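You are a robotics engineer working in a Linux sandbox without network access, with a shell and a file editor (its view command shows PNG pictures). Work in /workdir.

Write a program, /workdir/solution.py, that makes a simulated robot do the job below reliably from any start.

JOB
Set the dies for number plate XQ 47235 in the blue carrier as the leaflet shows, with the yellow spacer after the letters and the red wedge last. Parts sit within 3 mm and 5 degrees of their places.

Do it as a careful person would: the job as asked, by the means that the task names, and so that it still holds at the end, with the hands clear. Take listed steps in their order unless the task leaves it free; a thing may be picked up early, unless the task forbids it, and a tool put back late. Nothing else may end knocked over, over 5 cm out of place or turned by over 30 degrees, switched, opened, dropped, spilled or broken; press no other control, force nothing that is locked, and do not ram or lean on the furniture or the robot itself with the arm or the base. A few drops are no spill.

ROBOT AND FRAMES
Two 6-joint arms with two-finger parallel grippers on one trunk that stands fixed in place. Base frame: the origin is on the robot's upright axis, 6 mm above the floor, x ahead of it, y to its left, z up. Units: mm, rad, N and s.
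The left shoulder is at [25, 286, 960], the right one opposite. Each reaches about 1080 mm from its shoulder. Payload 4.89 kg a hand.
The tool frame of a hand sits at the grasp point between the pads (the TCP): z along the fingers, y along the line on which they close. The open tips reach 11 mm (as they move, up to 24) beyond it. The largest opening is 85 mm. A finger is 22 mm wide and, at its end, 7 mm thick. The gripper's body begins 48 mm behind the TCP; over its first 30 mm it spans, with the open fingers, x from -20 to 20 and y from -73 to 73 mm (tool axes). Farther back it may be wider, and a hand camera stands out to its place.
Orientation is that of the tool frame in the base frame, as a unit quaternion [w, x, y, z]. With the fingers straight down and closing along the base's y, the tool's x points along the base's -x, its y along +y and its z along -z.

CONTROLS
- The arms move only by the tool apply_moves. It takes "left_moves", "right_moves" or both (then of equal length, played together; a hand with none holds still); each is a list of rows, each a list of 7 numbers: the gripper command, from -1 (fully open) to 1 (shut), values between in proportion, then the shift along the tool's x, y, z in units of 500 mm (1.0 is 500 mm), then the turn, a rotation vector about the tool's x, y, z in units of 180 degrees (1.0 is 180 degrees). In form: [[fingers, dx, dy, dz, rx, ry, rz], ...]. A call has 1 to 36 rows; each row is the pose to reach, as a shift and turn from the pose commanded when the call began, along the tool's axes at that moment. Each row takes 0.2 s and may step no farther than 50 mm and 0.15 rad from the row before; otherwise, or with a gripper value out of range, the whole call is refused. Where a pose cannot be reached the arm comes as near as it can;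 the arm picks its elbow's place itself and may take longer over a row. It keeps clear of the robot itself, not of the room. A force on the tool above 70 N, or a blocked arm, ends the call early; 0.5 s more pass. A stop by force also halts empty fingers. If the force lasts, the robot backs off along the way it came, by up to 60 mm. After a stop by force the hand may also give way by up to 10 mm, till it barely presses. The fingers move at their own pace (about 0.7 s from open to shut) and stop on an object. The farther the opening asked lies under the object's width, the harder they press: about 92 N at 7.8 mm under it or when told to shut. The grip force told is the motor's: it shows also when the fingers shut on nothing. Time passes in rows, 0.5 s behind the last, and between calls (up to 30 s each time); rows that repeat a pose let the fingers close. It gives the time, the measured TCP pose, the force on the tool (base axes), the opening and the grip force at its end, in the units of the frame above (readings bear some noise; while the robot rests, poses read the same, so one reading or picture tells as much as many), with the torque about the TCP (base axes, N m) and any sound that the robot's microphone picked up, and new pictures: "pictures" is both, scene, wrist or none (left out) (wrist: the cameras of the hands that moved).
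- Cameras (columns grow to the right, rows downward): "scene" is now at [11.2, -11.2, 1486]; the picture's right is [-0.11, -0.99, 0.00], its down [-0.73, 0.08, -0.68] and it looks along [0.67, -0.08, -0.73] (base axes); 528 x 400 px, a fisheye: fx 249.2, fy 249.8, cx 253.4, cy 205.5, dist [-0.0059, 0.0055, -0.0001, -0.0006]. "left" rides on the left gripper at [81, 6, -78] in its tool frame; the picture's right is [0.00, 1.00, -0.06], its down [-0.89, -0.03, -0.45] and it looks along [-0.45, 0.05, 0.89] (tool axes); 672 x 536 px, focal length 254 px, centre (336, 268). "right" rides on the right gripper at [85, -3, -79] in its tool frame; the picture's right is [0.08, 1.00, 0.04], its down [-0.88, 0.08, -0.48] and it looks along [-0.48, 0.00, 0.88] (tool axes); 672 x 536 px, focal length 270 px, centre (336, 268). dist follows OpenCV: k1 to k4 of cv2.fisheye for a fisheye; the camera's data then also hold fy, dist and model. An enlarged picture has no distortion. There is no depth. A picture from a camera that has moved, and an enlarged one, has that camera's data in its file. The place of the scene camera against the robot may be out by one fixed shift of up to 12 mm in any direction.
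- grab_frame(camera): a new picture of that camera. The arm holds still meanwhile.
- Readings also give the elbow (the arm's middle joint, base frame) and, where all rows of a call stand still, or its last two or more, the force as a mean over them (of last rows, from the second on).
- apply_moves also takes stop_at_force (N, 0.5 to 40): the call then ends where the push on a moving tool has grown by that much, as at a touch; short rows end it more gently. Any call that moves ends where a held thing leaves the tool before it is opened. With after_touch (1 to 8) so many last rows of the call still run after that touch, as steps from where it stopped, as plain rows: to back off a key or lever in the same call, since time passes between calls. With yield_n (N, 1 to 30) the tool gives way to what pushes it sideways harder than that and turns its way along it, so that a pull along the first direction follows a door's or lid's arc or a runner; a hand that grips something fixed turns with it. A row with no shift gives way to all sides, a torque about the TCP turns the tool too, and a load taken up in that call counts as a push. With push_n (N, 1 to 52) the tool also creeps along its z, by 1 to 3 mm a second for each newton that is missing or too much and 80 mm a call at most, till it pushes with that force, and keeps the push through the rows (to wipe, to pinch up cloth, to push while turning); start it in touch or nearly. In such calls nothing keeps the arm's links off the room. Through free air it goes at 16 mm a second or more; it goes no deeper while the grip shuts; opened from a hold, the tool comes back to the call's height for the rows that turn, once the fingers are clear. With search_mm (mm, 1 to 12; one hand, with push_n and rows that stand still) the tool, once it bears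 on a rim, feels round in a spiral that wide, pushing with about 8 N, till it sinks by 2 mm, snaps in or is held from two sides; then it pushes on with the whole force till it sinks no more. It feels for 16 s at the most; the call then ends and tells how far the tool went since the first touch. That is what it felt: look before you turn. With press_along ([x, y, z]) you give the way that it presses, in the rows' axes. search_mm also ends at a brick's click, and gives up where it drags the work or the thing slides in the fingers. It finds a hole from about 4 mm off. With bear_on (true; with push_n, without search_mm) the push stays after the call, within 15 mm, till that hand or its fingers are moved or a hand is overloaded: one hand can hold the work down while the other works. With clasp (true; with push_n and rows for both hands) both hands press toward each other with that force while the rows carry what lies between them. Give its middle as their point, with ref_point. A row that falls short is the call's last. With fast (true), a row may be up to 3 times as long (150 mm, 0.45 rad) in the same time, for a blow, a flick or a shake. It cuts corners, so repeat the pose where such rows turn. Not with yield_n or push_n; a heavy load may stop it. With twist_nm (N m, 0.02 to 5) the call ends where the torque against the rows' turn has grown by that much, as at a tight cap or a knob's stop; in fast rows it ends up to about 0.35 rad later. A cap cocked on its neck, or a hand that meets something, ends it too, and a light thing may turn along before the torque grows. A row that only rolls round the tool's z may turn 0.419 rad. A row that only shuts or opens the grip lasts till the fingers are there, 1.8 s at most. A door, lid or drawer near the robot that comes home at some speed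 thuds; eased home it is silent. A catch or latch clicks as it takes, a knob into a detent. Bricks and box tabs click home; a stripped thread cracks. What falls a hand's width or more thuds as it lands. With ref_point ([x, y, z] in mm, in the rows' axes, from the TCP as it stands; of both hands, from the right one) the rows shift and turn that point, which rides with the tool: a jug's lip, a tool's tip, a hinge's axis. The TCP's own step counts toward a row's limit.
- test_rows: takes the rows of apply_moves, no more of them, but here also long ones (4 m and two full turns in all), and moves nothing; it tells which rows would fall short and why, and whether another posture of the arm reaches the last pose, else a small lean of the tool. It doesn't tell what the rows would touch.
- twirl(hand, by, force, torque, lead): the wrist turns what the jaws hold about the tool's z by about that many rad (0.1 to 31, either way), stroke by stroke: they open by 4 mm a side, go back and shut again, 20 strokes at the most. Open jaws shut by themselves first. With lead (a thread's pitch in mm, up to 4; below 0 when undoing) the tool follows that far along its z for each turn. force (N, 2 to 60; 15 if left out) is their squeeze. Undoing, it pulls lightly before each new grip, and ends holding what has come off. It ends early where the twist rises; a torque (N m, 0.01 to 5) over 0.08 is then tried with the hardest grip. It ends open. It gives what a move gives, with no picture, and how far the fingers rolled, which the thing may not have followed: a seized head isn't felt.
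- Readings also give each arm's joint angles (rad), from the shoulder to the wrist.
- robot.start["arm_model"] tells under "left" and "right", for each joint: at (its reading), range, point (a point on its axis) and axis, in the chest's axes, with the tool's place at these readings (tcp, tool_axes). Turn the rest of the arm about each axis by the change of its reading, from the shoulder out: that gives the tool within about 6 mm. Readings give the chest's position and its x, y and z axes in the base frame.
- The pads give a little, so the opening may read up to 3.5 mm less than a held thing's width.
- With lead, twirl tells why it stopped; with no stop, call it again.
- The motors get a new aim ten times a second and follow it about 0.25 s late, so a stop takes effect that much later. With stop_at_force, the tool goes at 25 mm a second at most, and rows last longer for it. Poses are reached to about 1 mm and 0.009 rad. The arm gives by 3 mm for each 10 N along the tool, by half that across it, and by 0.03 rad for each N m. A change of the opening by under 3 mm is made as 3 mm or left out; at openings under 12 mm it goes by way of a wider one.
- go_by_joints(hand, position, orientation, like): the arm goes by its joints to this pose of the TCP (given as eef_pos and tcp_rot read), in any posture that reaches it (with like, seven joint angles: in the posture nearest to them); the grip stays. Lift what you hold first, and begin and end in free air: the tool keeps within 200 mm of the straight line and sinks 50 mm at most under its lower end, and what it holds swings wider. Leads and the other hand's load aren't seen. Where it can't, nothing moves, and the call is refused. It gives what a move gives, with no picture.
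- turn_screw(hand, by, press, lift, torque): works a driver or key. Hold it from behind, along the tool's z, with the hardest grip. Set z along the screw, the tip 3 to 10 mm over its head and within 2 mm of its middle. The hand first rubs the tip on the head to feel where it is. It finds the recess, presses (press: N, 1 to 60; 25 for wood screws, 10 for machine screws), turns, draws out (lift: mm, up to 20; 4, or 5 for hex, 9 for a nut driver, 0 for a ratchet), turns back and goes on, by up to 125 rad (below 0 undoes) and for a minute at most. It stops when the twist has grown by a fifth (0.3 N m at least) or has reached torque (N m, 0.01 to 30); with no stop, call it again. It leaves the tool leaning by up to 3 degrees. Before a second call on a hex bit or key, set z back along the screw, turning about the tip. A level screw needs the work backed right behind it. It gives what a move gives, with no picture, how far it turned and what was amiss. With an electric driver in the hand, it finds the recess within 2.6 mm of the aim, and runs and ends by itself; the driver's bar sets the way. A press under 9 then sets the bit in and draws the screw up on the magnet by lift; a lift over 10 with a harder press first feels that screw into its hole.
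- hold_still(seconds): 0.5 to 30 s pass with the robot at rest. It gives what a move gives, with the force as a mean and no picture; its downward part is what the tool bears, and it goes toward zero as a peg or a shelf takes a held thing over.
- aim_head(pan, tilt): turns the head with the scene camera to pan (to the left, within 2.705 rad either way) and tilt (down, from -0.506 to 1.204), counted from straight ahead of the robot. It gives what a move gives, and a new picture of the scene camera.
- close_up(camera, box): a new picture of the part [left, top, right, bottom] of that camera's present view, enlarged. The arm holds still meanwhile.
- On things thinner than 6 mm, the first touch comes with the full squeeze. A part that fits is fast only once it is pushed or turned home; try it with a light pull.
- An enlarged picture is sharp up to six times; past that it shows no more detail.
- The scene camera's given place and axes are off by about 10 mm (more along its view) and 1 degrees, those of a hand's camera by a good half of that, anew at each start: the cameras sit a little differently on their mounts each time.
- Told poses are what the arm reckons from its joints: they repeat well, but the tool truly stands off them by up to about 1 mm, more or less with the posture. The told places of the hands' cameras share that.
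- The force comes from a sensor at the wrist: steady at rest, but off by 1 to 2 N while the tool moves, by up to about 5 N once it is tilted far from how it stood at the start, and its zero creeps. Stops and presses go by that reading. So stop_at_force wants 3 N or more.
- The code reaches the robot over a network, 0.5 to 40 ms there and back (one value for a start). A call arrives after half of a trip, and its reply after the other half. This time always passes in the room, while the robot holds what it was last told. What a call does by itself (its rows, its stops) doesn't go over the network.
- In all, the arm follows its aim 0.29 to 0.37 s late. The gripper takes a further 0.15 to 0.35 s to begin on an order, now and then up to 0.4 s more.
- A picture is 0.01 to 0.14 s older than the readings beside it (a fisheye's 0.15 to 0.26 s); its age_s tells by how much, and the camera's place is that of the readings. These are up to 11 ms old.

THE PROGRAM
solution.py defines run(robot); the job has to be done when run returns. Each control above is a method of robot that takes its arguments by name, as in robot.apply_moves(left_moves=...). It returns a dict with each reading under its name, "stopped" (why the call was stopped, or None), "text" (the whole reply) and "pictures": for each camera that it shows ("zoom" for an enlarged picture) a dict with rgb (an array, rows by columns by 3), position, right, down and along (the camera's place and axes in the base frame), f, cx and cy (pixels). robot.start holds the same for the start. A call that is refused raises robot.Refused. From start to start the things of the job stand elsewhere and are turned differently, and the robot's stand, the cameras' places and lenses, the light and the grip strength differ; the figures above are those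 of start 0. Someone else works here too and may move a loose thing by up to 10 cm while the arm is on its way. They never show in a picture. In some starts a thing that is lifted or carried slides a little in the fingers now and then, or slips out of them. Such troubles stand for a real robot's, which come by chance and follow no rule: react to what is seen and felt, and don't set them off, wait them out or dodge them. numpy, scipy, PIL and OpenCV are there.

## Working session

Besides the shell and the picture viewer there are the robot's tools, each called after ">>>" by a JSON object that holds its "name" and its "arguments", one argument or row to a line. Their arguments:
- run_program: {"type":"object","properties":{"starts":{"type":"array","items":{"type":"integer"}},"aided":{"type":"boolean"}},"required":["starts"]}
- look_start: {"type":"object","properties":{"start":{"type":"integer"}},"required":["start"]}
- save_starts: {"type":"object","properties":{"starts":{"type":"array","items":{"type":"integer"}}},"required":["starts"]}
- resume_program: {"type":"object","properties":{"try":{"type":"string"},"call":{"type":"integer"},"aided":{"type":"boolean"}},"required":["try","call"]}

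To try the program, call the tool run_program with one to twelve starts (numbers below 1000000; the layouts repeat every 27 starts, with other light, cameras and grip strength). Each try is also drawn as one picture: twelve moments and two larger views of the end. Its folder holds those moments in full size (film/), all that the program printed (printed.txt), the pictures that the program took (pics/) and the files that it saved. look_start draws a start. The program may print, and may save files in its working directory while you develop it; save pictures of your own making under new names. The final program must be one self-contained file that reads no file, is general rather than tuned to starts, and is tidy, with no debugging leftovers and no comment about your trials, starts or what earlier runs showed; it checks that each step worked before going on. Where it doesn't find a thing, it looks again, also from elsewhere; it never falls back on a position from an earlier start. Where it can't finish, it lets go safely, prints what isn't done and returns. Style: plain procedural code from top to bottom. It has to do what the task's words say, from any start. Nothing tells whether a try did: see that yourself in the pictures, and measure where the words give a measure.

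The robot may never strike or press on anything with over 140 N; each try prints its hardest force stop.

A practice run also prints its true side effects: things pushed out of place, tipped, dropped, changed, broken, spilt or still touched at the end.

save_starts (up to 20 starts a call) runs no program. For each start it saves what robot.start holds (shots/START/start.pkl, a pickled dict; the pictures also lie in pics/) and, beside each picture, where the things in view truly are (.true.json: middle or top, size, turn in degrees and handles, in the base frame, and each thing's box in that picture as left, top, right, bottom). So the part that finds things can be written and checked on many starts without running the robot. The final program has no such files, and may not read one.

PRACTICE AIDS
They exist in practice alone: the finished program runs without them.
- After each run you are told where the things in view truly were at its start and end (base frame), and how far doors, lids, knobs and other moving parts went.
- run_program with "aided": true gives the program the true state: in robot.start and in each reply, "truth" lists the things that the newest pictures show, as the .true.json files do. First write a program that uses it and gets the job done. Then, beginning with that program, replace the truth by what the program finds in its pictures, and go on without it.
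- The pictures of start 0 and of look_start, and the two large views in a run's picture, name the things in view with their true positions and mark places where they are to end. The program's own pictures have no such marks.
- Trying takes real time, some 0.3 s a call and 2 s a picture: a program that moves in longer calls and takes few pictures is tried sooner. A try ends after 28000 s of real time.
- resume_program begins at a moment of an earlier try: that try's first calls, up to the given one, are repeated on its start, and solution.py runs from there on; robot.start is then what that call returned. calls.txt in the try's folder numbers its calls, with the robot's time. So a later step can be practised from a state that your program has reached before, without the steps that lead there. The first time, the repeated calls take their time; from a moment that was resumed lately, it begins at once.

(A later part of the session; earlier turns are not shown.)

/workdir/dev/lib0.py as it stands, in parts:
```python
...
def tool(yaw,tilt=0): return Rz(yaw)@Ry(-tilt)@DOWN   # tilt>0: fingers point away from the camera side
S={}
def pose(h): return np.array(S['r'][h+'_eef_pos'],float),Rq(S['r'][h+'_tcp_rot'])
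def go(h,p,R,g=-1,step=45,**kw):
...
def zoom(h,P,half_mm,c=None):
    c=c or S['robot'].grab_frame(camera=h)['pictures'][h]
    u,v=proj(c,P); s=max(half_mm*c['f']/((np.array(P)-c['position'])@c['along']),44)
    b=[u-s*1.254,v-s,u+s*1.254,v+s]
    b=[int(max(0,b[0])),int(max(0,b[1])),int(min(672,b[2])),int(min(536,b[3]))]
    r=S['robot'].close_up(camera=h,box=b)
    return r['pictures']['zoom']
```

```bash
cd /workdir; grep TOUCH runs/005_start0/printed.txt; grep -v TOUCH runs/005_start0/printed.txt | cut -c1-100 | head -62; ls -la runs/005_start0; df -h . | tail -1
```

```text
TOUCH 1 -1.4486232791552935 [757.3, 129.6, 776.5] [0.4, -0.4, 1.4] 0.0
TOUCH -0.27 -1.4486232791552935 [756.2, 129.4, 779.5] [0.0, -0.2, 1.1] 54.0
TOUCH -0.27 0.12217304763960302 [756.7, 129.0, 772.7] [0.4, -0.2, 0.9] 54.0
TOUCH -1 -1.4486232791552935 [756.7, 129.3, 763.7] [0.2, -0.2, 1.0] 84.8
TOUCH 0.2 -1.4486232791552935 [757.0, 129.6, 776.3] [0.3, -0.3, 1.3] 34.0
TOUCH 1 0.12217304763960302 [658.1, 117.1, 763.4] [0.2, -0.1, 1.0] 0.0
TOUCH -0.27 0.12217304763960302 [657.6, 117.0, 759.5] [0.5, -0.3, 1.4] 54.0
go left [804.  70. 899.] err [-0.3 -0.1 -0.7] [0. 0. 0.] stop None F [0.5, -0.4, 0.6] w 85.2 0.1 t 2
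go left [764.  70. 879.] err [0.4 0.1 1.1] [ 0.04 -0.11 -0.19] stop None F [0.3, 0.1, 0.7] w 85.2 0.
go left [764.  90. 899.] err [ 0.   0.1 -0.4] [-0.   -0.16  0.05] stop None F [0.4, -0.3, 0.5] w 85.
go left [734.  60. 899.] err [-0.3  0.2  0. ] [-0.08  0.17 -0.11] stop None F [1.2, 0.4, 0.8] w 85.2
go left [704.  70. 869.] err [-0.2 -0.5  0.1] [-0.14  0.13  0.09] stop None F [0.3, 1.2, -0.9] w 85.
go left [734. 110. 899.] err [-0.1  0.5  0. ] [ 0.09 -0.06  0.29] stop None F [-0.3, 0.7, -1.1] w 85
go left [764.  50. 899.] err [-0.6 -0.6  0.4] [-0.08  0.08  0.04] stop None F [0.4, 0.2, 0.7] w 85.2
go left [764.  70. 879.] err [ 1.3  0.1 -0.1] [ 0.15  0.06 -0.17] stop None F [0.3, -0.7, 1.6] w 85.
go left [764.  70. 969.] err [-1.   0.3  0.1] [ 0.34 -0.17 -0.05] stop None F [1.1, 0.0, 1.7] w 85.2
go left [764.  70. 809.] err [ 0.5 -0.8  0.2] [-0.46  0.23 -0.23] stop None F [0.4, -0.1, 1.2] w 85.
go left [764.  70. 869.] err [-0.9  0.1  0. ] [ 0.11 -0.34  0.34] stop None F [0.9, -0.4, 0.8] w 85.
go left [901.  33. 860.] err [-11.3   2.6  -0.4] [ 0.23 -0.23 -0.23] stop None F [0.3, -0.2, 0.6] w 
go left [881.  33. 820.] err [ 0.1 -0.3  0.5] [-0.36  0.28  0.08] stop None F [0.2, 0.3, 0.4] w 85.2
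go left [861.  33. 830.] err [ 0.5  0.4 -0.5] [-0.25 -0.26  0.07] stop None F [0.3, 1.1, -0.6] w 85.
go left [934. 136. 860.] err [-2.6 -2.6 -1.4] [ 0.34 -0.69 -0.11] stop None F [0.4, -0.5, 0.2] w 85.
go left [864. 136. 820.] err [-0.4 -1.1  0.9] [-0.16 -0.02  0.01] stop None F [0.8, -0.1, 0.3] w 85.
go left [844. 136. 830.] err [-0.1 -0.5  0.1] [ 0.   -0.15  0.  ] stop None F [0.4, 2.2, -0.6] w 85.
go left [847. 293. 860.] err [-0.6  0.9  0.2] [0.23 0.34 0.  ] stop None F [0.5, -0.4, 0.3] w 85.2 0
go left [777. 293. 820.] err [ 0.1 -0.9 -0.5] [-0.12 -0.34  0.01] stop None F [0.0, 0.1, -0.1] w 85.
go left [757. 293. 830.] err [ 0.  -0.2  0.3] [-0.14  0.19  0.09] stop None F [0.3, 1.1, -1.1] w 85.
go left [765. 283. 860.] err [-0.4  0.1 -0.3] [ 0.11 -0.11  0.11] stop None F [0.0, 0.2, 0.8] w 85.2
go left [695. 283. 820.] err [0.7 0.6 0. ] [-0.09  0.07 -0.15] stop None F [0.8, 0.0, 0.6] w 85.2 0.
go left [675. 283. 830.] err [-0.7 -0.7  0.4] [ 0.18 -0.04  0.27] stop None F [0.5, 1.8, -1.2] w 85.
go left [813. 382. 860.] err [ 0.6 -0.4 -0.6] [ 0.    0.   -0.34] stop None F [0.0, -0.1, 0.9] w 85.
go left [743. 382. 820.] err [0.3 0.  0.2] [-0.23 -0.11  0.33] stop None F [0.6, 0.2, 1.1] w 85.2 0.
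go left [723. 382. 830.] err [0.5 0.4 0.4] [ 0.29  0.19 -0.29] stop None F [0.4, 1.3, -0.4] w 85.2 0
go left [916. 378. 860.] err [-0.8 -0.4 -0.4] [-0.23  0.    0.11] stop None F [0.5, -0.7, 1.3] w 85.
go left [846. 378. 820.] err [0.2 0.5 0.1] [ 0.02 -0.16  0.01] stop None F [0.2, -0.8, 0.3] w 85.2 0
go left [826. 378. 830.] err [0.1 0.  0.2] [-0.14  0.32  0.09] stop None F [0.1, 1.6, -0.3] w 85.2 0
go left [ 600  400 1000] err [-0.1 -0.4 -0.4] [ 0.23 -0.23 -0.11] stop None F [0.6, 0.3, 1.1] w 85.2
go right [804.  70. 899.] err [ 0.2 -0.3  0.2] [0.   0.   0.11] stop None F [-0.7, 0.5, -0.1] w 85.2
go right [764.  70. 879.] err [0.2 0.1 0.1] [ 0.    0.   -0.21] stop None F [0.0, 1.2, 0.0] w 85.2 0
go right [764.  50. 899.] err [0.1 0.2 0.7] [ 0.08 -0.08 -0.05] stop None F [0.6, 1.3, -0.6] w 85.2 
go right [734.  80. 899.] err [-0.5 -0.4 -0.7] [-0.24  0.08  0.35] stop None F [2.8, 1.7, 0.0] w 85.
go right [704.  70. 869.] err [0.6 0.4 0.6] [ 0.52 -0.09 -0.23] stop None F [2.2, 2.1, 1.9] w 85.2 0
go right [734.  30. 899.] err [-0.3  0.2  0.1] [-0.32  0.07  0.06] stop None F [0.3, 1.0, 0.3] w 85.
go right [764.  90. 899.] err [ 0.3  0.1 -0.3] [-0.08 -0.24 -0.28] stop None F [-0.2, 0.6, -0.6] w 8
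go right [764.  70. 879.] err [-0.6  0.   0.4] [-0.04  0.11  0.21] stop None F [-0.2, 1.8, -0.4] w 8
go right [764.  70. 969.] err [ -0.4  -0.7 -38.9] [ 3.32 -7.21 19.67] stop None F [-0.4, 1.0, -0.7] 
go right [764.  70. 809.] err [-1.2 -0.6 -0.1] [-0.23  0.34 -0.23] stop None F [-0.3, 0.6, -0.7] w 8
go right [764.  70. 869.] err [ 0.   0.1 -0.6] [-0.23 -0.11 -0.23] stop None F [0.3, 1.0, -0.7] w 85
go right [ 897. -144.  860.] err [ 1.2  0.5 -0.5] [ 0.23 -0.23  0.34] stop None F [0.1, 0.9, -0.8] w
go right [ 827. -144.  820.] err [ 0.3  0.4 -0.2] [0.02 0.16 0.15] stop None F [0.1, 0.8, -0.2] w 85
go right [ 807. -144.  830.] err [-0.4 -0.1  0.2] [ 0.05 -0.04 -0.22] stop None F [3.2, 1.4, 0.9] w 
go right [ 936. -150.  858.] err [-0.9 -0.7 -0.2] [ 0.11 -0.23 -0.11] stop None F [0.3, 0.9, 0.1] w 
go right [ 916. -150.  818.] err [ 1.4  1.2 -0.1] [0.04 0.32 0.24] stop None F [-0.3, 0.8, -0.5] w 8
go right [ 896. -150.  828.] err [-0.4 -1.1  0.3] [-0.31  0.07 -0.18] stop None F [2.4, 1.9, 0.9] w 
go right [ 783. -174.  860.] err [-0.5 -0.1 -0.1] [ 0.11 -0.23 -0.11] stop None F [-0.3, 1.0, -0.9] 
go right [ 713. -174.  820.] err [0.1 0.2 0.4] [ 0.07 -0.09 -0.01] stop None F [0.0, 1.5, 0.5] w 85.
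go right [ 693. -174.  830.] err [-0.1 -0.3  0. ] [0.09 0.07 0.14] stop None F [3.2, 1.8, 0.3] w 85.
go right [ 920. -250.  860.] err [ 0.5  0.6 -0.9] [-0.11  0.11  0.11] stop None F [-0.4, 1.3, -0.2] 
go right [ 900. -250.  820.] err [ 0.4 -0.1  0.2] [-0.09 -0.07  0.24] stop None F [-0.4, 1.0, 0.1] w
go right [ 880. -250.  830.] err [-0.2  0.2  0.3] [-0.04 -0.15 -0.36] stop None F [2.6, 1.5, 0.5] w 
go right [ 941. -371.  861.] err [-0.5 -0.4 -1.2] [0.23 0.34 0.11] stop None F [-0.4, 1.0, 0.0] w 85
go right [ 871. -371.  821.] err [1.  0.  0.6] [ 0.07 -0.09  0.24] stop None F [0.6, 0.6, 0.2] w 85.
go right [ 851. -371.  831.] err [-0.3  0.6 -0.1] [ 0.02 -0.04 -0.11] stop None F [3.1, 1.7, 0.8] w 
go right [ 792. -382.  855.] err [-0.6 -0.2 -0.3] [-0.23  0.   -0.11] stop None F [0.8, 0.7, 0.1] w 
go right [ 722. -382.  815.] err [0.6 0.5 0.4] [ 0.21 -0.27 -0.01] stop None F [0.5, 1.1, 0.2] w 85.
go right [ 702. -382.  825.] err [-0.1  0.2  0.3] [-0.09  0.43 -0.14] stop None F [3.0, 1.9, 0.4] w 
go right [ 600 -400 1000] err [-0.1 -0.1 -0.6] [-0.23 -0.34 -0.11] stop None F [-0.1, 1.4, -0.5] w 8
go left [756.7 129.6 800. ] err [-0.2 -0.1  0.1] [-0.16 -0.01  0.06] stop None F [0.4, -0.1, 1.5] w 
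go left [756.7 129.6 800. ] err [ 0.7 -0.2 -0.3] [ 0.33 -0.14  0.22] stop None F [-0.1, 0.5, 1.1] w 
total 103024
drwxr-xr-x 4 agent agent      4096 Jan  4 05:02 .
drwxr-xr-x 6 agent agent      4096 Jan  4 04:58 ..
-rw-r--r-- 1 agent agent 103790786 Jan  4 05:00 D.pkl
-rw-r--r-- 1 agent agent      3648 Jan  1  1970 calls.txt
drwxr-xr-x 2 agent agent      4096 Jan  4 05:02 film
-rw-r--r-- 1 agent agent   1649082 Jan  1  1970 film.png
drwxr-xr-x 2 agent agent     12288 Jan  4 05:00 pics
-rw-r--r-- 1 agent agent     11677 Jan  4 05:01 printed.txt
-rw-r--r-- 1 agent agent      4210 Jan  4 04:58 solution.py
/dev/vda        252G  1.6G   80G   2% /
```

```bash
cd /workdir; cat > dev/vis0.py <<'EOF'
import numpy as np, cv2, pickle
from scipy.spatial.transform import Rotation as Rot
from scipy.optimize import least_squares
from scipy.ndimage import map_coordinates, gaussian_filter1d
def Rz(a): return Rot.from_rotvec([0,0,a]).as_matrix()
def camof(c,d=np.zeros(6)):
    A=np.array([c['right'],c['down'],c['along']]).T
    U,_,Vt=np.linalg.svd(A);A=U@Vt
    return np.array(c['position'])+A@d[:3],A@Rot.from_rotvec(d[3:]/200).as_matrix()
def proj(c,P,d=np.zeros(6)):
    o,A=camof(c,d); q=(P-o)@A
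    return q[...,:2]/q[...,2:]*c['f']+[c['cx'],c['cy']]
def rect(c,P,yaw,hw,hh,res,d=np.zeros(6)):
    xs=np.arange(-hw,hw+1e-6,res);ys=np.arange(hh,-hh-1e-6,-res)
    X,Y=np.meshgrid(xs,ys);G=np.stack([X,Y,0*X],-1)@Rz(yaw).T+P
    uv=proj(c,G,d).astype(np.float32)
    return cv2.remap(c['rgb'],uv[...,0],uv[...,1],cv2.INTER_LINEAR)
def measure(img,c,P,N,d,rng,sign):
    # P pts, N outward normals (3D, in plane); returns image pts of edge
    t=np.arange(-rng,rng+1e-6,0.1)
    uv=proj(c,P[:,None]+t[None,:,None]*N[:,None],d)
    ok=((uv>2)&(uv<np.array(img.shape[::-1])-3)).all((1,2))
    prof=map_coordinates(img,[uv[...,1],uv[...,0]],order=1)
    g=gaussian_filter1d(prof,2,axis=1,order=1)*sign
    k=g[:,1:-1].argmax(1)+1;i=np.arange(len(P))
    a,b,cc=g[i,k-1],g[i,k],g[i,k+1]
    off=t[k]+0.1*np.clip(0.5*(a-cc)/(a-2*b+cc-1e-9),-1,1)
    return proj(c,P+off[:,None]*N,d),ok&(b>1.5)&(k>1)&(k<len(t)-2),b
def backproj(c,uv,z,d):
    o,A=camof(c,d); r=np.c_[(uv-[c['cx'],c['cy']])/c['f'],np.ones(len(uv))]@A.T
    return o+r*((z-o[2])/r[:,2])[:,None]
EOF
cat > dev/ba0.py <<'EOF'
import sys;sys.path.insert(0,'dev')
from vis0 import *
D=pickle.load(open('runs/005_start0/D.pkl','rb'))
V=[c for c in D if c['name']=='carrier']
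im=[rect(c,np.array([764,70,759.]),np.radians(-83),170,65,0.5) for c in V[:12]]
cv2.imwrite('pics/m1.png',np.vstack([np.hstack(im[k:k+2]) for k in range(0,12,2)])[...,::-1])
EOF
python3 dev/ba0.py
```

```text
(no output)
```

View /workdir/pics/m1.png

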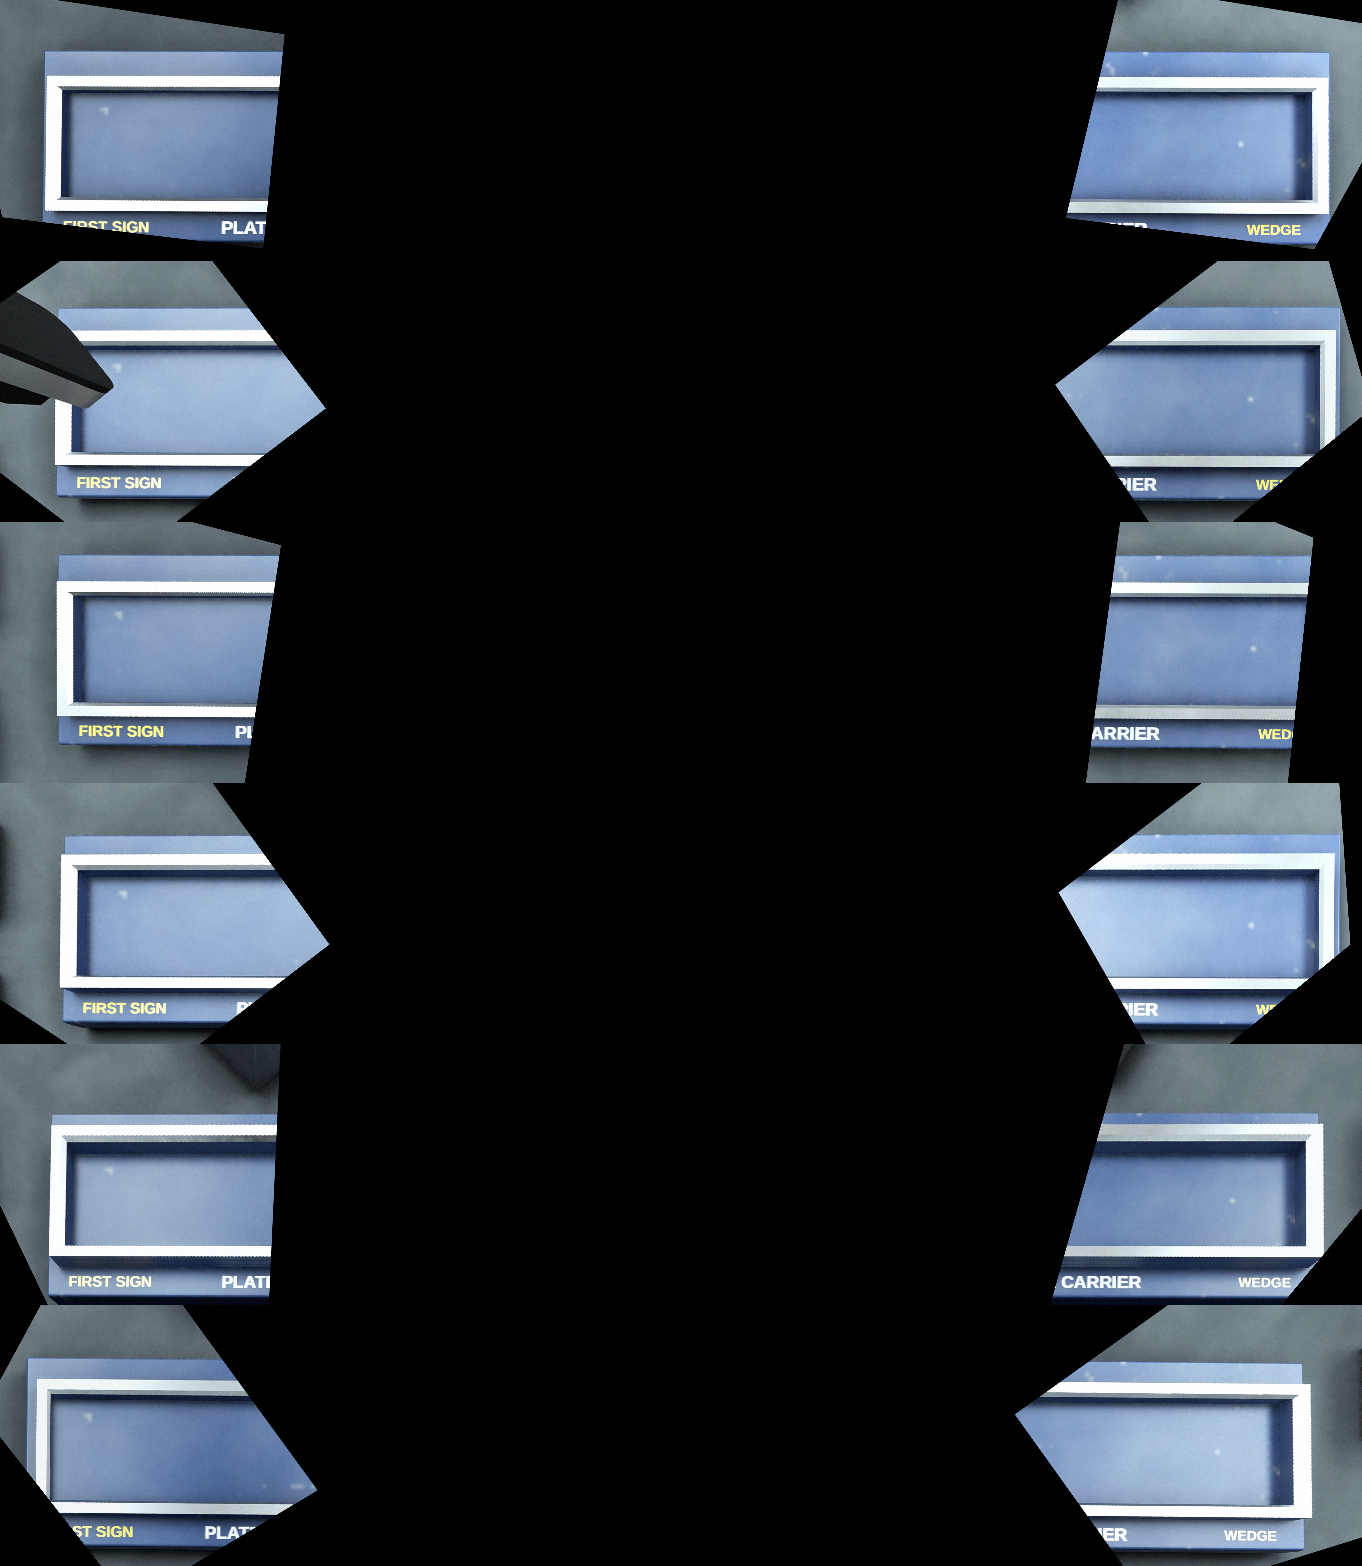

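```bash
cd /workdir; cat > dev/ba0.py <<'EOF'
import sys;sys.path.insert(0,'dev')
from vis0 import *
D=pickle.load(open('runs/005_start0/D.pkl','rb'))
V=[c for c in D if c['name']=='carrier']
def rectpts(L,W,step=3):
    P=[];N=[]
    for s in(1,-1):
        for x in np.arange(-L+4,L-3,step): P.append([x,s*W,0]);N.append([0,s,0])
        for y in np.arange(-W+4,W-3,step/3): P.append([s*L,y,0]);N.append([s,0,0])
    return np.array(P),np.array(N,float)
C0=np.array([764,70,759.]);a0=np.radians(-83)
L,W=150,33.5
def tmpl():
    xs=np.arange(-160,160.1,1);ys=np.arange(42,-42.1,-1);X,Y=np.meshgrid(xs,ys)
    d=np.maximum(abs(X)-L,abs(Y)-W)
    return (((d<0)&(d>-6))*1.-0.5*(((d>0)&(d<4))|((d<-8)&(d>-12)))).astype(np.float32)
E=[]
for c in V:
    im=rect(c,C0,a0,180,62,1)[...,0].astype(np.float32); im[im==0]=100
    m=cv2.matchTemplate(im,tmpl(),cv2.TM_CCORR); y,x=np.unravel_index(m.argmax(),m.shape)
    C=C0+Rz(a0)@[x-20,20-y,0]
    P,N=rectpts(L,W); P=P@Rz(a0).T+C; Nw=N@Rz(a0).T
    uv,ok,b=measure(c['rgb'][...,0].astype(np.float32),c,P,Nw,np.zeros(6),3.5,-1)
    E.append((uv[ok],N[ok]))
def res(x,per=False):
    out=[]
    for k,(c,(uv,N)) in enumerate(zip(V,E)):
        d=x[6:12] if c['hand']=='left' else x[12:18]
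        Q=(backproj(c,uv,x[2],d)-x[:3])@Rz(x[3])
        out.append((Q*N).sum(1)-abs(N[:,0])*x[4]-abs(N[:,1])*x[5])
    return out if per else np.concatenate(out)
x=np.r_[C0,a0,L,W,np.zeros(12)]
for it in range(3):
    x=least_squares(res,x,loss='cauchy',f_scale=0.5).x
    print(np.round(x,2),np.degrees(x[3]),np.median(abs(res(x))))
    E=[]
    for c in V:
        d=x[6:12] if c['hand']=='left' else x[12:18]
        P,N=rectpts(x[4],x[5])
        uv,ok,b=measure(c['rgb'][...,0].astype(np.float32),c,P@Rz(x[3]).T+x[:3],N@Rz(x[3]).T,d,2,-1)
        E.append((uv[ok],N[ok]))
for c,r,(uv,N) in zip(V,res(x,True),E):
    print(c['hand'],len(r),[round(float(np.median(r[(N==n).all(1)])),2) if (N==n).all(1).sum()>5 else None for n in ([1,0,0],[-1,0,0],[0,1,0],[0,-1,0])])
np.save('dev/x0.npy',x)
EOF
python3 dev/ba0.py
```

```text
[ 7.6339e+02  6.9760e+01  7.5935e+02 -1.4600e+00  1.4784e+02  3.3450e+01
 -3.7000e-01  2.1500e+00  5.0600e+00 -2.3100e+00  1.9900e+00  1.5200e+00
 -1.1600e+00  4.7900e+00  1.0500e+00 -7.3000e-01 -2.7000e-01 -1.1800e+00] -83.52413720711601 0.10609890590423277
[ 7.6339e+02  6.9760e+01  7.5935e+02 -1.4600e+00  1.4784e+02  3.3450e+01
 -3.8000e-01  2.1400e+00  5.0700e+00 -2.3200e+00  2.0000e+00  1.5200e+00
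 -1.1700e+00  4.7900e+00  1.0500e+00 -7.3000e-01 -2.6000e-01 -1.1800e+00] -83.52297716879143 0.10581858882783379
[ 7.6339e+02  6.9760e+01  7.5935e+02 -1.4600e+00  1.4784e+02  3.3450e+01
 -3.8000e-01  2.1400e+00  5.0700e+00 -2.3200e+00  2.0000e+00  1.5200e+00
 -1.1700e+00  4.7900e+00  1.0500e+00 -7.3000e-01 -2.6000e-01 -1.1800e+00] -83.52298176563352 0.10575648155159456
left 134 [None, -0.1, 0.07, -0.01]
left 137 [0.08, None, -0.08, -0.03]
left 97 [None, -0.12, 0.12, -0.02]
left 108 [0.3, None, -0.12, -0.02]
left 127 [None, -0.35, 0.01, -0.02]
left 63 [None, None, 0.01, -0.16]
left 127 [None, -0.1, 0.21, -0.15]
left 110 [0.07, None, 0.01, -0.23]
left 133 [None, 0.06, -0.04, 0.22]
left 136 [-0.2, None, -0.11, 0.04]
left 112 [None, -0.02, 0.03, -0.01]
left 136 [-0.0, None, 0.29, -0.2]
left 64 [None, None, 0.11, -0.21]
left 128 [0.1, None, 0.22, -0.23]
left 100 [None, -0.14, 0.09, -0.08]
left 116 [0.06, None, 0.16, -0.18]
left 133 [None, 0.02, 0.11, -0.09]
left 136 [-0.08, None, -0.04, -0.03]
left 133 [None, -0.02, 0.18, 0.04]
left 115 [0.33, None, -0.06, 0.05]
right 135 [None, 0.49, 0.16, -0.1]
right 134 [-0.02, None, 0.14, -0.11]
right 107 [None, 0.01, -0.07, 0.07]
right 89 [0.12, None, -0.09, 0.09]
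right 69 [None, None, -0.27, 0.39]
right 128 [-0.15, None, -0.38, 0.4]
right 107 [None, 0.08, -0.0, 0.06]
right 129 [0.11, None, -0.32, 0.36]
right 134 [None, 0.1, 0.11, -0.16]
right 134 [0.02, None, 0.05, -0.15]
right 132 [None, 0.03, -0.1, 0.13]
right 118 [-0.32, None, -0.07, 0.18]
right 127 [None, 0.22, 0.04, -0.06]
right 68 [None, None, 0.01, -0.01]
right 92 [None, 0.02, -0.22, 0.19]
right 106 [-0.19, None, -0.06, 0.16]
right 131 [None, -0.22, -0.1, 0.09]
right 134 [0.12, None, 0.04, -0.03]
right 132 [None, 0.11, -0.3, 0.13]
right 125 [-0.22, None, -0.01, -0.04]
```

```bash
cd /workdir; cat > dev/ba1.py <<'EOF'
import sys;sys.path.insert(0,'dev')
from vis0 import *
D=pickle.load(open('runs/005_start0/D.pkl','rb'))
x=np.load('dev/x0.npy')
V=[c for c in D if c['name']=='carrier']
dd=lambda c: x[6:12] if c['hand']=='left' else x[12:18]
# inner edges seen from the inside: white/grey -> blue.
for side,(n,half,other) in {'+u':([1,0,0],x[4],x[5]),'-u':([-1,0,0],x[4],x[5]),'+v':([0,1,0],x[5],x[4]),'-v':([0,-1,0],x[5],x[4])}.items():
    n=np.array(n,float);t=np.array([-n[1],n[0],0]);rows=[]
    for c in V:
        o,A=camof(c,dd(c)); oc=(o-x[:3])@Rz(x[3])
        s=np.arange(-other+14,other-14,1.); off=np.arange(-14,3,0.05)
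        P=(n*(half+off[None,:,None])+t*s[:,None,None])@Rz(x[3]).T+x[:3]
        uv=proj(c,P,dd(c)); ok=((uv>2)&(uv<[669,533])).all((1,2))
        if ok.sum()<10: continue
        pr=np.median(map_coordinates(c['rgb'][...,0].astype(float),[uv[ok][...,1],uv[ok][...,0]],order=1),0)
        g=gaussian_filter1d(pr,3,order=1)
        pk=[k for k in range(1,len(g)-1) if abs(g[k])>1.0 and abs(g[k])>=abs(g[k-1]) and abs(g[k])>abs(g[k+1])]
        o0=off[g.argmin()] 
        slope=((half-7)-oc@n)/oc[2]
        rows.append((slope,[(round(off[k]-o0,2),int(g[k]*10)) for k in pk]))
    print(side)
    for r in sorted(rows)[::max(1,len(rows)//12)]: print('  %.2f'%r[0],[(float(a),b) for a,b in r[1]])
EOF
python3 dev/ba1.py
```

```text
+u
  0.20 [(-7.9, -22), (-7.0, 111), (-5.15, 96), (0.0, -178)]
  0.42 [(-13.45, -10), (-9.35, -21), (-7.3, 213), (-5.1, 31), (0.0, -171), (2.05, 46), (2.45, -73)]
  0.43 [(-9.5, -15), (-7.4, 174), (-5.2, 57), (0.0, -157), (2.0, 41), (2.45, -72)]
  0.45 [(-9.6, -10), (-7.45, 161), (-5.2, 52), (0.0, -144), (1.95, 34), (2.45, -67)]
  0.50 [(-9.9, -14), (-7.45, 192), (-5.15, 59), (0.0, -157), (1.5, 31), (1.9, -69)]
  0.51 [(-7.5, 187), (-5.2, 48), (0.0, -152), (1.55, 32), (2.0, -69)]
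  0.64 [(-7.8, 167), (-5.3, 53), (0.0, -120), (0.95, -60)]
  0.71 [(-7.85, 206), (-7.3, -10), (-5.3, 32), (0.0, -103), (0.4, -78)]
  0.91 [(-8.25, 144), (-5.35, 34), (0.0, -134)]
  0.91 [(-8.25, 180), (-5.4, 22), (0.0, -142)]
  1.01 [(-5.05, 174), (0.0, -154)]
  1.06 [(-8.45, 194), (0.0, -147)]
  1.07 [(-13.55, -12), (-8.55, 174), (0.0, -115)]
  1.12 [(-8.6, 184), (0.0, -129)]
  1.15 [(-8.6, 194), (0.0, -136)]
  1.20 [(-8.8, 150), (0.0, -107)]
  1.25 [(-8.7, 220), (0.0, -163)]
  1.40 [(-9.15, 167), (0.0, -128)]
-u
  0.09 [(-8.4, -16), (-6.85, 150), (-5.2, 88), (0.0, -132)]
  0.26 [(-9.45, -19), (-8.45, -18), (-7.15, 204), (-5.25, 44), (0.0, -125)]
  0.39 [(-12.05, -12), (-11.35, -12), (-10.75, -16), (-9.2, -16), (-7.35, 241), (0.0, -131), (2.45, -70)]
  0.39 [(-11.45, -13), (-10.55, -15), (-9.25, -20), (-7.35, 230), (0.0, -126), (2.4, -69)]
  0.42 [(-12.65, -10), (-12.15, -11), (-10.9, -16), (-9.45, -16), (-7.45, 228), (0.0, -134), (2.35, -75)]
  0.61 [(-13.6, -11), (-12.85, -13), (-12.05, -15), (-10.65, -12), (-7.75, 230), (0.0, -166), (1.0, -65), (1.6, 10)]
  0.62 [(-12.6, -13), (-12.05, -14), (-10.85, -14), (-7.85, 195), (0.0, -119), (0.85, -62)]
  0.63 [(-12.8, -14), (-12.05, -15), (-10.9, -18), (-7.85, 219), (0.0, -137), (0.75, -64), (1.35, 12)]
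  0.81 [(-13.15, -17), (-11.85, -23), (-8.05, 213), (0.0, -181)]
  0.85 [(-13.65, -16), (-12.2, -20), (-8.15, 196), (0.0, -163)]
  0.92 [(-13.9, -14), (-8.25, 180), (0.0, -148)]
  0.92 [(-8.25, 211), (0.0, -168)]
  0.94 [(0.0, -10), (5.1, 55)]
  0.97 [(-4.65, -10), (0.0, -19)]
  1.01 [(-8.4, 230), (0.0, -195)]
  1.04 [(-13.35, -10), (-8.35, 218), (0.0, -179)]
  1.07 [(-13.7, -12), (-8.55, 199), (0.0, -160)]
  1.26 [(-8.85, 168), (0.0, -122)]
+v
  0.06 [(-9.45, -10), (-8.6, -12), (-8.35, -12), (-7.4, -10), (-6.8, 98), (-5.25, 145), (0.0, -143)]
  0.10 [(-9.05, -12), (-7.45, -16), (-6.9, 98), (-5.25, 139), (0.0, -142)]
  0.18 [(-10.2, -10), (-9.55, -11), (-7.9, -13), (-6.95, 109), (-5.2, 146), (0.0, -146)]
  0.25 [(-11.1, -10), (-10.15, -11), (-9.55, -11), (-8.35, -11), (-7.1, 125), (-5.2, 131), (0.0, -147)]
  0.30 [(-10.6, -11), (-8.7, -10), (-7.2, 115), (-5.25, 101), (0.0, -127)]
  0.34 [(-10.4, -10), (-9.9, -10), (-8.9, -21), (-7.25, 95), (-5.25, 166), (0.0, -145)]
  0.39 [(-11.95, -10), (-10.7, -12), (-9.25, -34), (-7.4, 107), (-5.3, 114), (0.0, -109)]
  0.43 [(-11.65, -11), (-11.15, -11), (-9.55, -12), (-7.45, 157), (-5.25, 57), (0.0, -117)]
  0.55 [(-13.8, -11), (-13.0, -13), (-12.55, -13), (-11.85, -16), (-11.4, -14), (-10.35, -30), (-7.65, 109), (-5.35, 138), (0.0, -101)]
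  0.62 [(-12.65, -13), (-12.0, -12), (-10.75, -16), (-7.75, 124), (-5.3, 90), (0.0, -107)]
  0.71 [(-13.8, -13), (-12.95, -14), (-11.35, -27), (-7.85, 124), (-5.3, 125), (0.0, -102)]
  0.80 [(-13.75, -12), (-13.2, -12), (-11.8, -25), (-7.95, 114), (-5.3, 127), (0.0, -111)]
  1.28 [(-8.65, 131), (-5.25, 25), (0.0, -85)]
  1.30 [(-8.75, 140), (-5.1, -10), (0.0, -67)]
-v
  -0.95 [(-5.2, 118), (0.0, -179)]
  -0.92 [(-5.2, 132), (0.0, -209)]
  -0.43 [(-6.1, -60), (-5.35, 172), (0.0, -221)]
  -0.42 [(-6.1, -28), (-5.25, 175), (0.0, -213)]
  -0.35 [(-6.25, -60), (-5.4, 177), (0.0, -221), (1.9, 23)]
  -0.27 [(-6.3, -70), (-5.3, 184), (0.0, -242), (1.4, 32), (2.4, 12), (2.85, 14)]
  -0.17 [(-6.45, 14), (-5.25, 118), (0.0, -205)]
  -0.14 [(-6.55, -35), (-5.35, 160), (0.0, -218), (0.6, 20), (2.05, 10)]
  -0.08 [(-6.55, 31), (-5.2, 117), (-0.5, 10), (0.0, -217)]
  -0.06 [(-5.25, 176), (0.0, -247), (1.25, 11), (1.75, 10)]
  -0.04 [(-5.3, 194), (0.0, -265), (0.9, 12)]
  0.06 [(-6.8, 82), (-5.2, 54), (0.0, -179)]
  0.14 [(-7.55, -22), (-6.9, 89), (-5.2, 91), (0.0, -178)]
  0.19 [(-7.9, -25), (-7.0, 131), (-5.15, 60), (0.0, -197)]
```

```bash
cd /workdir; cat > dev/ba2.py <<'EOF'
import sys;sys.path.insert(0,'dev')
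from vis0 import *
D=pickle.load(open('runs/005_start0/D.pkl','rb'))
x=np.load('dev/x0.npy')
dd=lambda c: x[6:12] if c['hand']=='left' else x[12:18]
T={'letter x die':([713,-174,739],-95),'letter q die':([864,136,739],142),'seal spacer':([916,-150,739],158),'figure four die':([846,378,739],-141),'figure seven die':([743,382,739],44),'figure two die':([722,-382,734],-68),'figure three die':([900,-250,739],111),'figure five die':([881,33,739],-114),'locking wedge':([871,-371,734],-131),'letter k die':([695,283,739],-83),'figure one die':([777,293,739],-83),'figure eight die':([827,-144,739],-83)}
rows=[[],[],[]]
for n,(p,a) in T.items():
    for k,c in enumerate([c for c in D if c['name']==n]):
        rows[k].append(rect(c,np.array(p)+[0,0,18.],np.radians(a),22,34,0.2,dd(c)))
cv2.imwrite('pics/m1.png',np.vstack([np.hstack(r[:6]) for r in rows])[...,::-1])
cv2.imwrite('pics/m2.png',np.vstack([np.hstack(r[6:]) for r in rows])[...,::-1])
EOF
python3 dev/ba2.py
```

```text
(no output)
```

View /workdir/pics/m1.png

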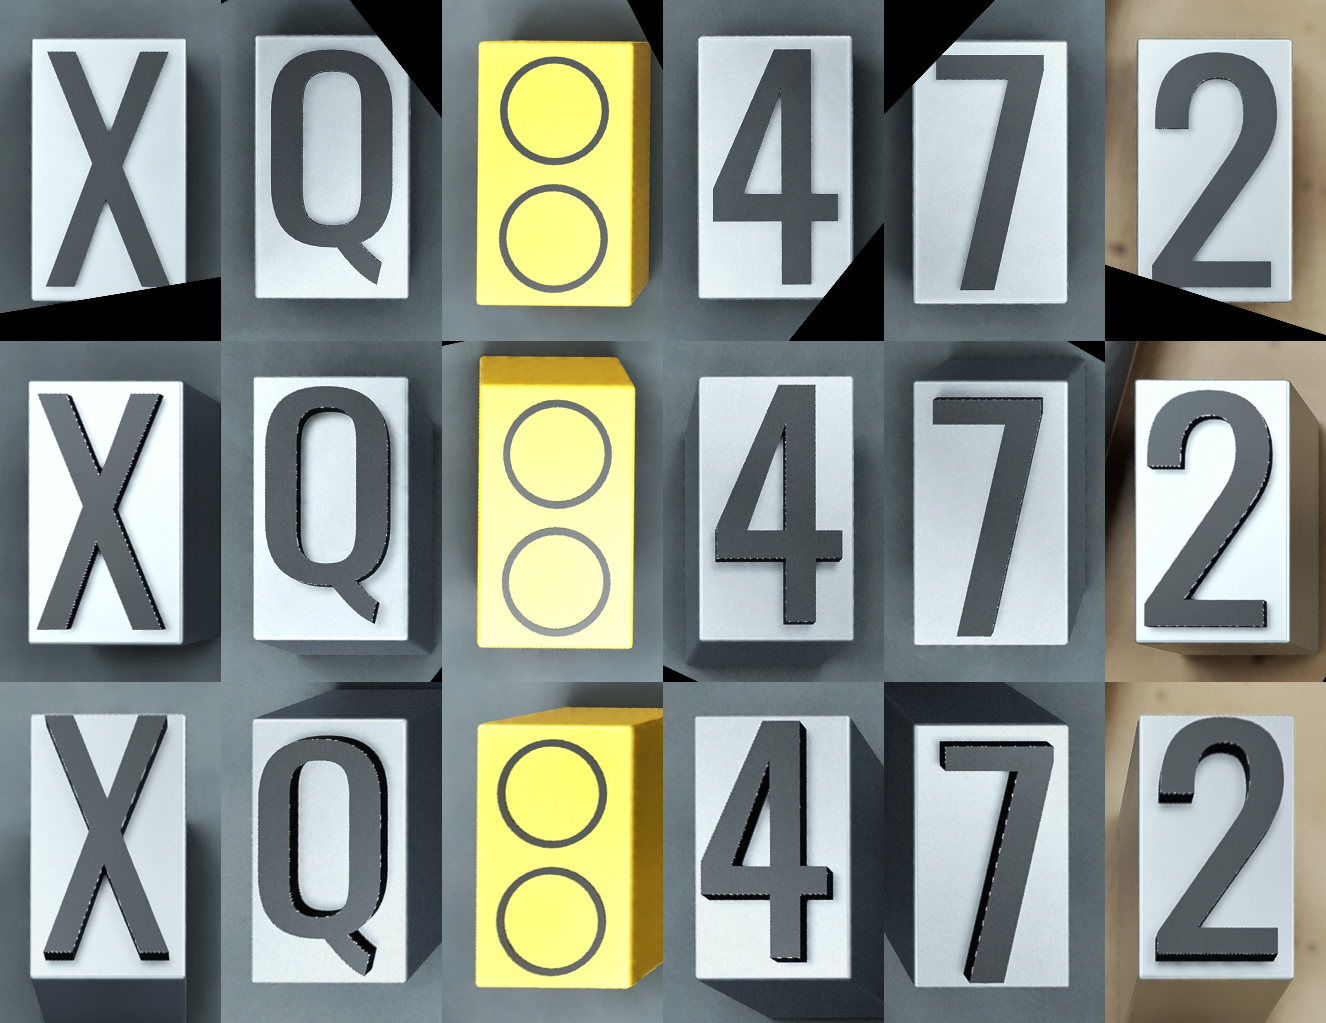

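View /workdir/pics/m2.png

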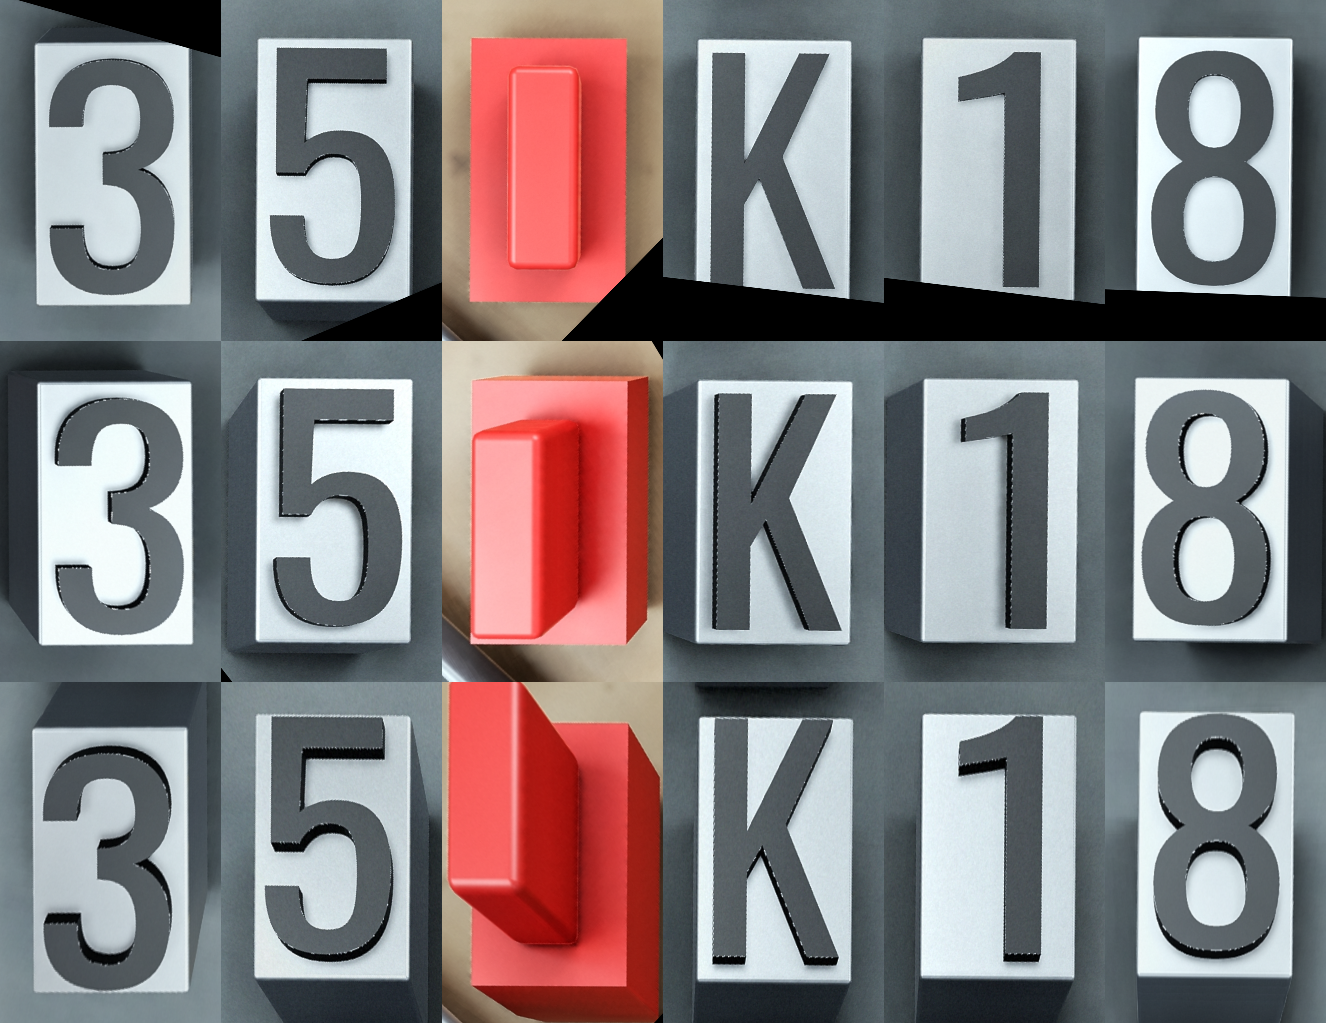

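```bash
cd /workdir; cat > dev/ba3.py <<'EOF'
import sys;sys.path.insert(0,'dev')
from vis0 import *
D=pickle.load(open('runs/005_start0/D.pkl','rb'))
x=np.load('dev/x0.npy')
dd=lambda c: x[6:12] if c['hand']=='left' else x[12:18]
T={'letter x die':([713,-174,739],-95),'letter q die':([864,136,739],142),'seal spacer':([916,-150,739],158),'figure four die':([846,378,739],-141),'figure seven die':([743,382,739],44),'figure two die':([722,-382,734],-68),'figure three die':([900,-250,739],111),'figure five die':([881,33,739],-114),'locking wedge':([871,-371,734],-131),'letter k die':([695,283,739],-83),'figure one die':([777,293,739],-83),'figure eight die':([827,-144,739],-83)}
def rectpts(L,W,step=1):
    P=[];N=[]
    for s in(1,-1):
        for x in np.arange(-L+2,L-1.9,step): P.append([x,s*W,0]);N.append([0,s,0])
        for y in np.arange(-W+2,W-1.9,step): P.append([s*L,y,0]);N.append([s,0,0])
    return np.array(P),np.array(N,float)
poses={}
for n,(p,a) in T.items():
    V=[c for c in D if c['name']==n]
    y=np.r_[p[0],p[1],p[2]+18.2,np.radians(a),15.4,26.3]
    for it in range(3):
        E=[]
        for c in V:
            P,N=rectpts(y[4],y[5])
            im=c['rgb'].astype(np.float32); im=im[...,0] if 'wedge' in n else im[...,1]
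            uv,ok,b=measure(im,c,P@Rz(y[3]).T+y[:3],N@Rz(y[3]).T,dd(c),1.5,-1);E.append((uv[ok],N[ok]))
        def res(y,Vs=V,Es=None):
            return np.concatenate([(((backproj(c,uv,y[2],dd(c))-y[:3])@Rz(y[3]))*N).sum(1)-abs(N[:,0])*y[4]-abs(N[:,1])*y[5] for c,(uv,N) in zip(Vs,Es or E)])
        y=least_squares(res,y,loss='cauchy',f_scale=0.2).x
    print(n,np.round(y[:3],2),round(np.degrees(y[3]),2),np.round(2*y[4:],2),np.round(np.median(abs(res(y))),2))
    poses[n]=[]
    for c,e in zip(V,E):
        f=lambda w:res(np.r_[w[0],w[1],y[2],w[2],y[4:]],[c],[e])
        w=least_squares(f,y[[0,1,3]],loss='cauchy',f_scale=0.2).x; poses[n].append(np.r_[w[0],w[1],y[2],w[2]])
pickle.dump(poses,open('dev/poses0.pkl','wb'))
EOF
python3 dev/ba3.py
cat dev/lib0.py - > solution.py <<'EOF'
def run(robot):
    S['robot']=robot;S['r']=robot.start
    T={t['name']:t for t in robot.start['truth']}
    r=go('right',[900,-110,880],tool(0.1,0.6),pictures='wrist'); cam=r['pictures']['right']
    for P in ([1070,-130,790],[1070,-50,790],[1070,-90,770]):
        zoom('right',np.array(P),45,cam)
    r=go('right',[800,-250,880],tool(0,0))
    w=np.array(T['locking wedge']['centre']); a=np.radians(T['locking wedge']['yaw'])
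    D=[]
    for yaw in (a+np.pi/2,a+np.pi,):
        d=np.array([np.cos(yaw),np.sin(yaw),0])
        r=go('right',w-70*d+[0,0,80],tool(yaw,0.3))
        r=go('right',w-70*d+[0,0,40],tool(yaw,0.3),pictures='wrist'); z=zoom('right',w,40,r['pictures']['right']); z.update(hand='right',name='locking wedge');D.append(z)
        r=go('right',w-70*d+[0,0,80],tool(yaw,0.3))
    pickle.dump(D,open('D.pkl','wb'))
    # grip and lift the X die
    w=np.array(T['letter x die']['centre']); a=np.radians(T['letter x die']['yaw'])
    g=lambda w:1-2*w/85
    go('right',[w[0],w[1],860],tool(0,0),g(66))
    go('right',[w[0],w[1],800],tool(a,0),g(66))
    r=robot.hold_still(seconds=0.5);print(r['right_force'])
    go('right',[w[0],w[1],739+9+20.8],tool(a,0),g(66),pictures='wrist')
    go('right',[w[0],w[1],739+9+20.8],tool(a,0),g(44))
    go('right',[w[0],w[1],739+9+20.8],tool(a,0),g(44))
    go('right',[w[0],w[1],800],tool(a,0),g(44))
    r=robot.hold_still(seconds=0.5);print(r['text'])
    zoom('right',np.array([w[0],w[1],788]),45)
    go('right',[w[0],w[1],760],tool(a,0),g(44),stop_at_force=5,step=3)
    go('right',pose('right')[0],tool(a,0),g(66));go('right',pose('right')[0],tool(a,0),g(66))
    go('right',[w[0],w[1],830],tool(a,0),g(66))
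    # push test on the carrier
    c=np.array(T['die carrier']['centre']); a=np.radians(T['die carrier']['yaw']); u=np.array([np.cos(a),np.sin(a),0]); v=np.array([-u[1],u[0],0])
    go('right',[c[0],c[1],830],tool(a,0),1);go('right',[c[0],c[1],778.5],tool(a,0),1)
    for k in range(14,30,1):
        go('right',np.array([c[0],c[1],778.5])-k*v,tool(a,0),1)
    go('right',[c[0],c[1],830],tool(a,0),1)
EOF
```

```text
letter x die [ 712.9  -173.71  758.19] -95.07 [30.57 52.27] 0.03
letter q die [863.56 135.55 757.52] 141.93 [30.63 52.44] 0.07
seal spacer [ 915.65 -149.09  757.29] 157.5 [31.03 52.55] 0.05
figure four die [846.06 377.33 757.62] -140.85 [30.69 52.15] 0.04
figure seven die [742.76 381.17 757.2 ] 44.05 [30.71 52.35] 0.07
figure two die [ 721.84 -381.94  753.04] -67.98 [30.56 52.14] 0.04
figure three die [ 900.05 -249.5   758.14] 111.34 [30.62 52.28] 0.07
figure five die [880.9   32.63 757.39] -114.44 [30.8  52.46] 0.06
locking wedge [ 871.54 -370.33  751.76] -131.25 [31.28 53.13] 0.06
letter k die [694.84 282.94 757.43] -83.51 [30.63 52.39] 0.09
figure one die [777.18 292.35 757.86] -83.5 [30.56 52.26] 0.06
figure eight die [ 827.08 -143.87  758.36] -83.55 [30.54 52.19] 0.05
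```

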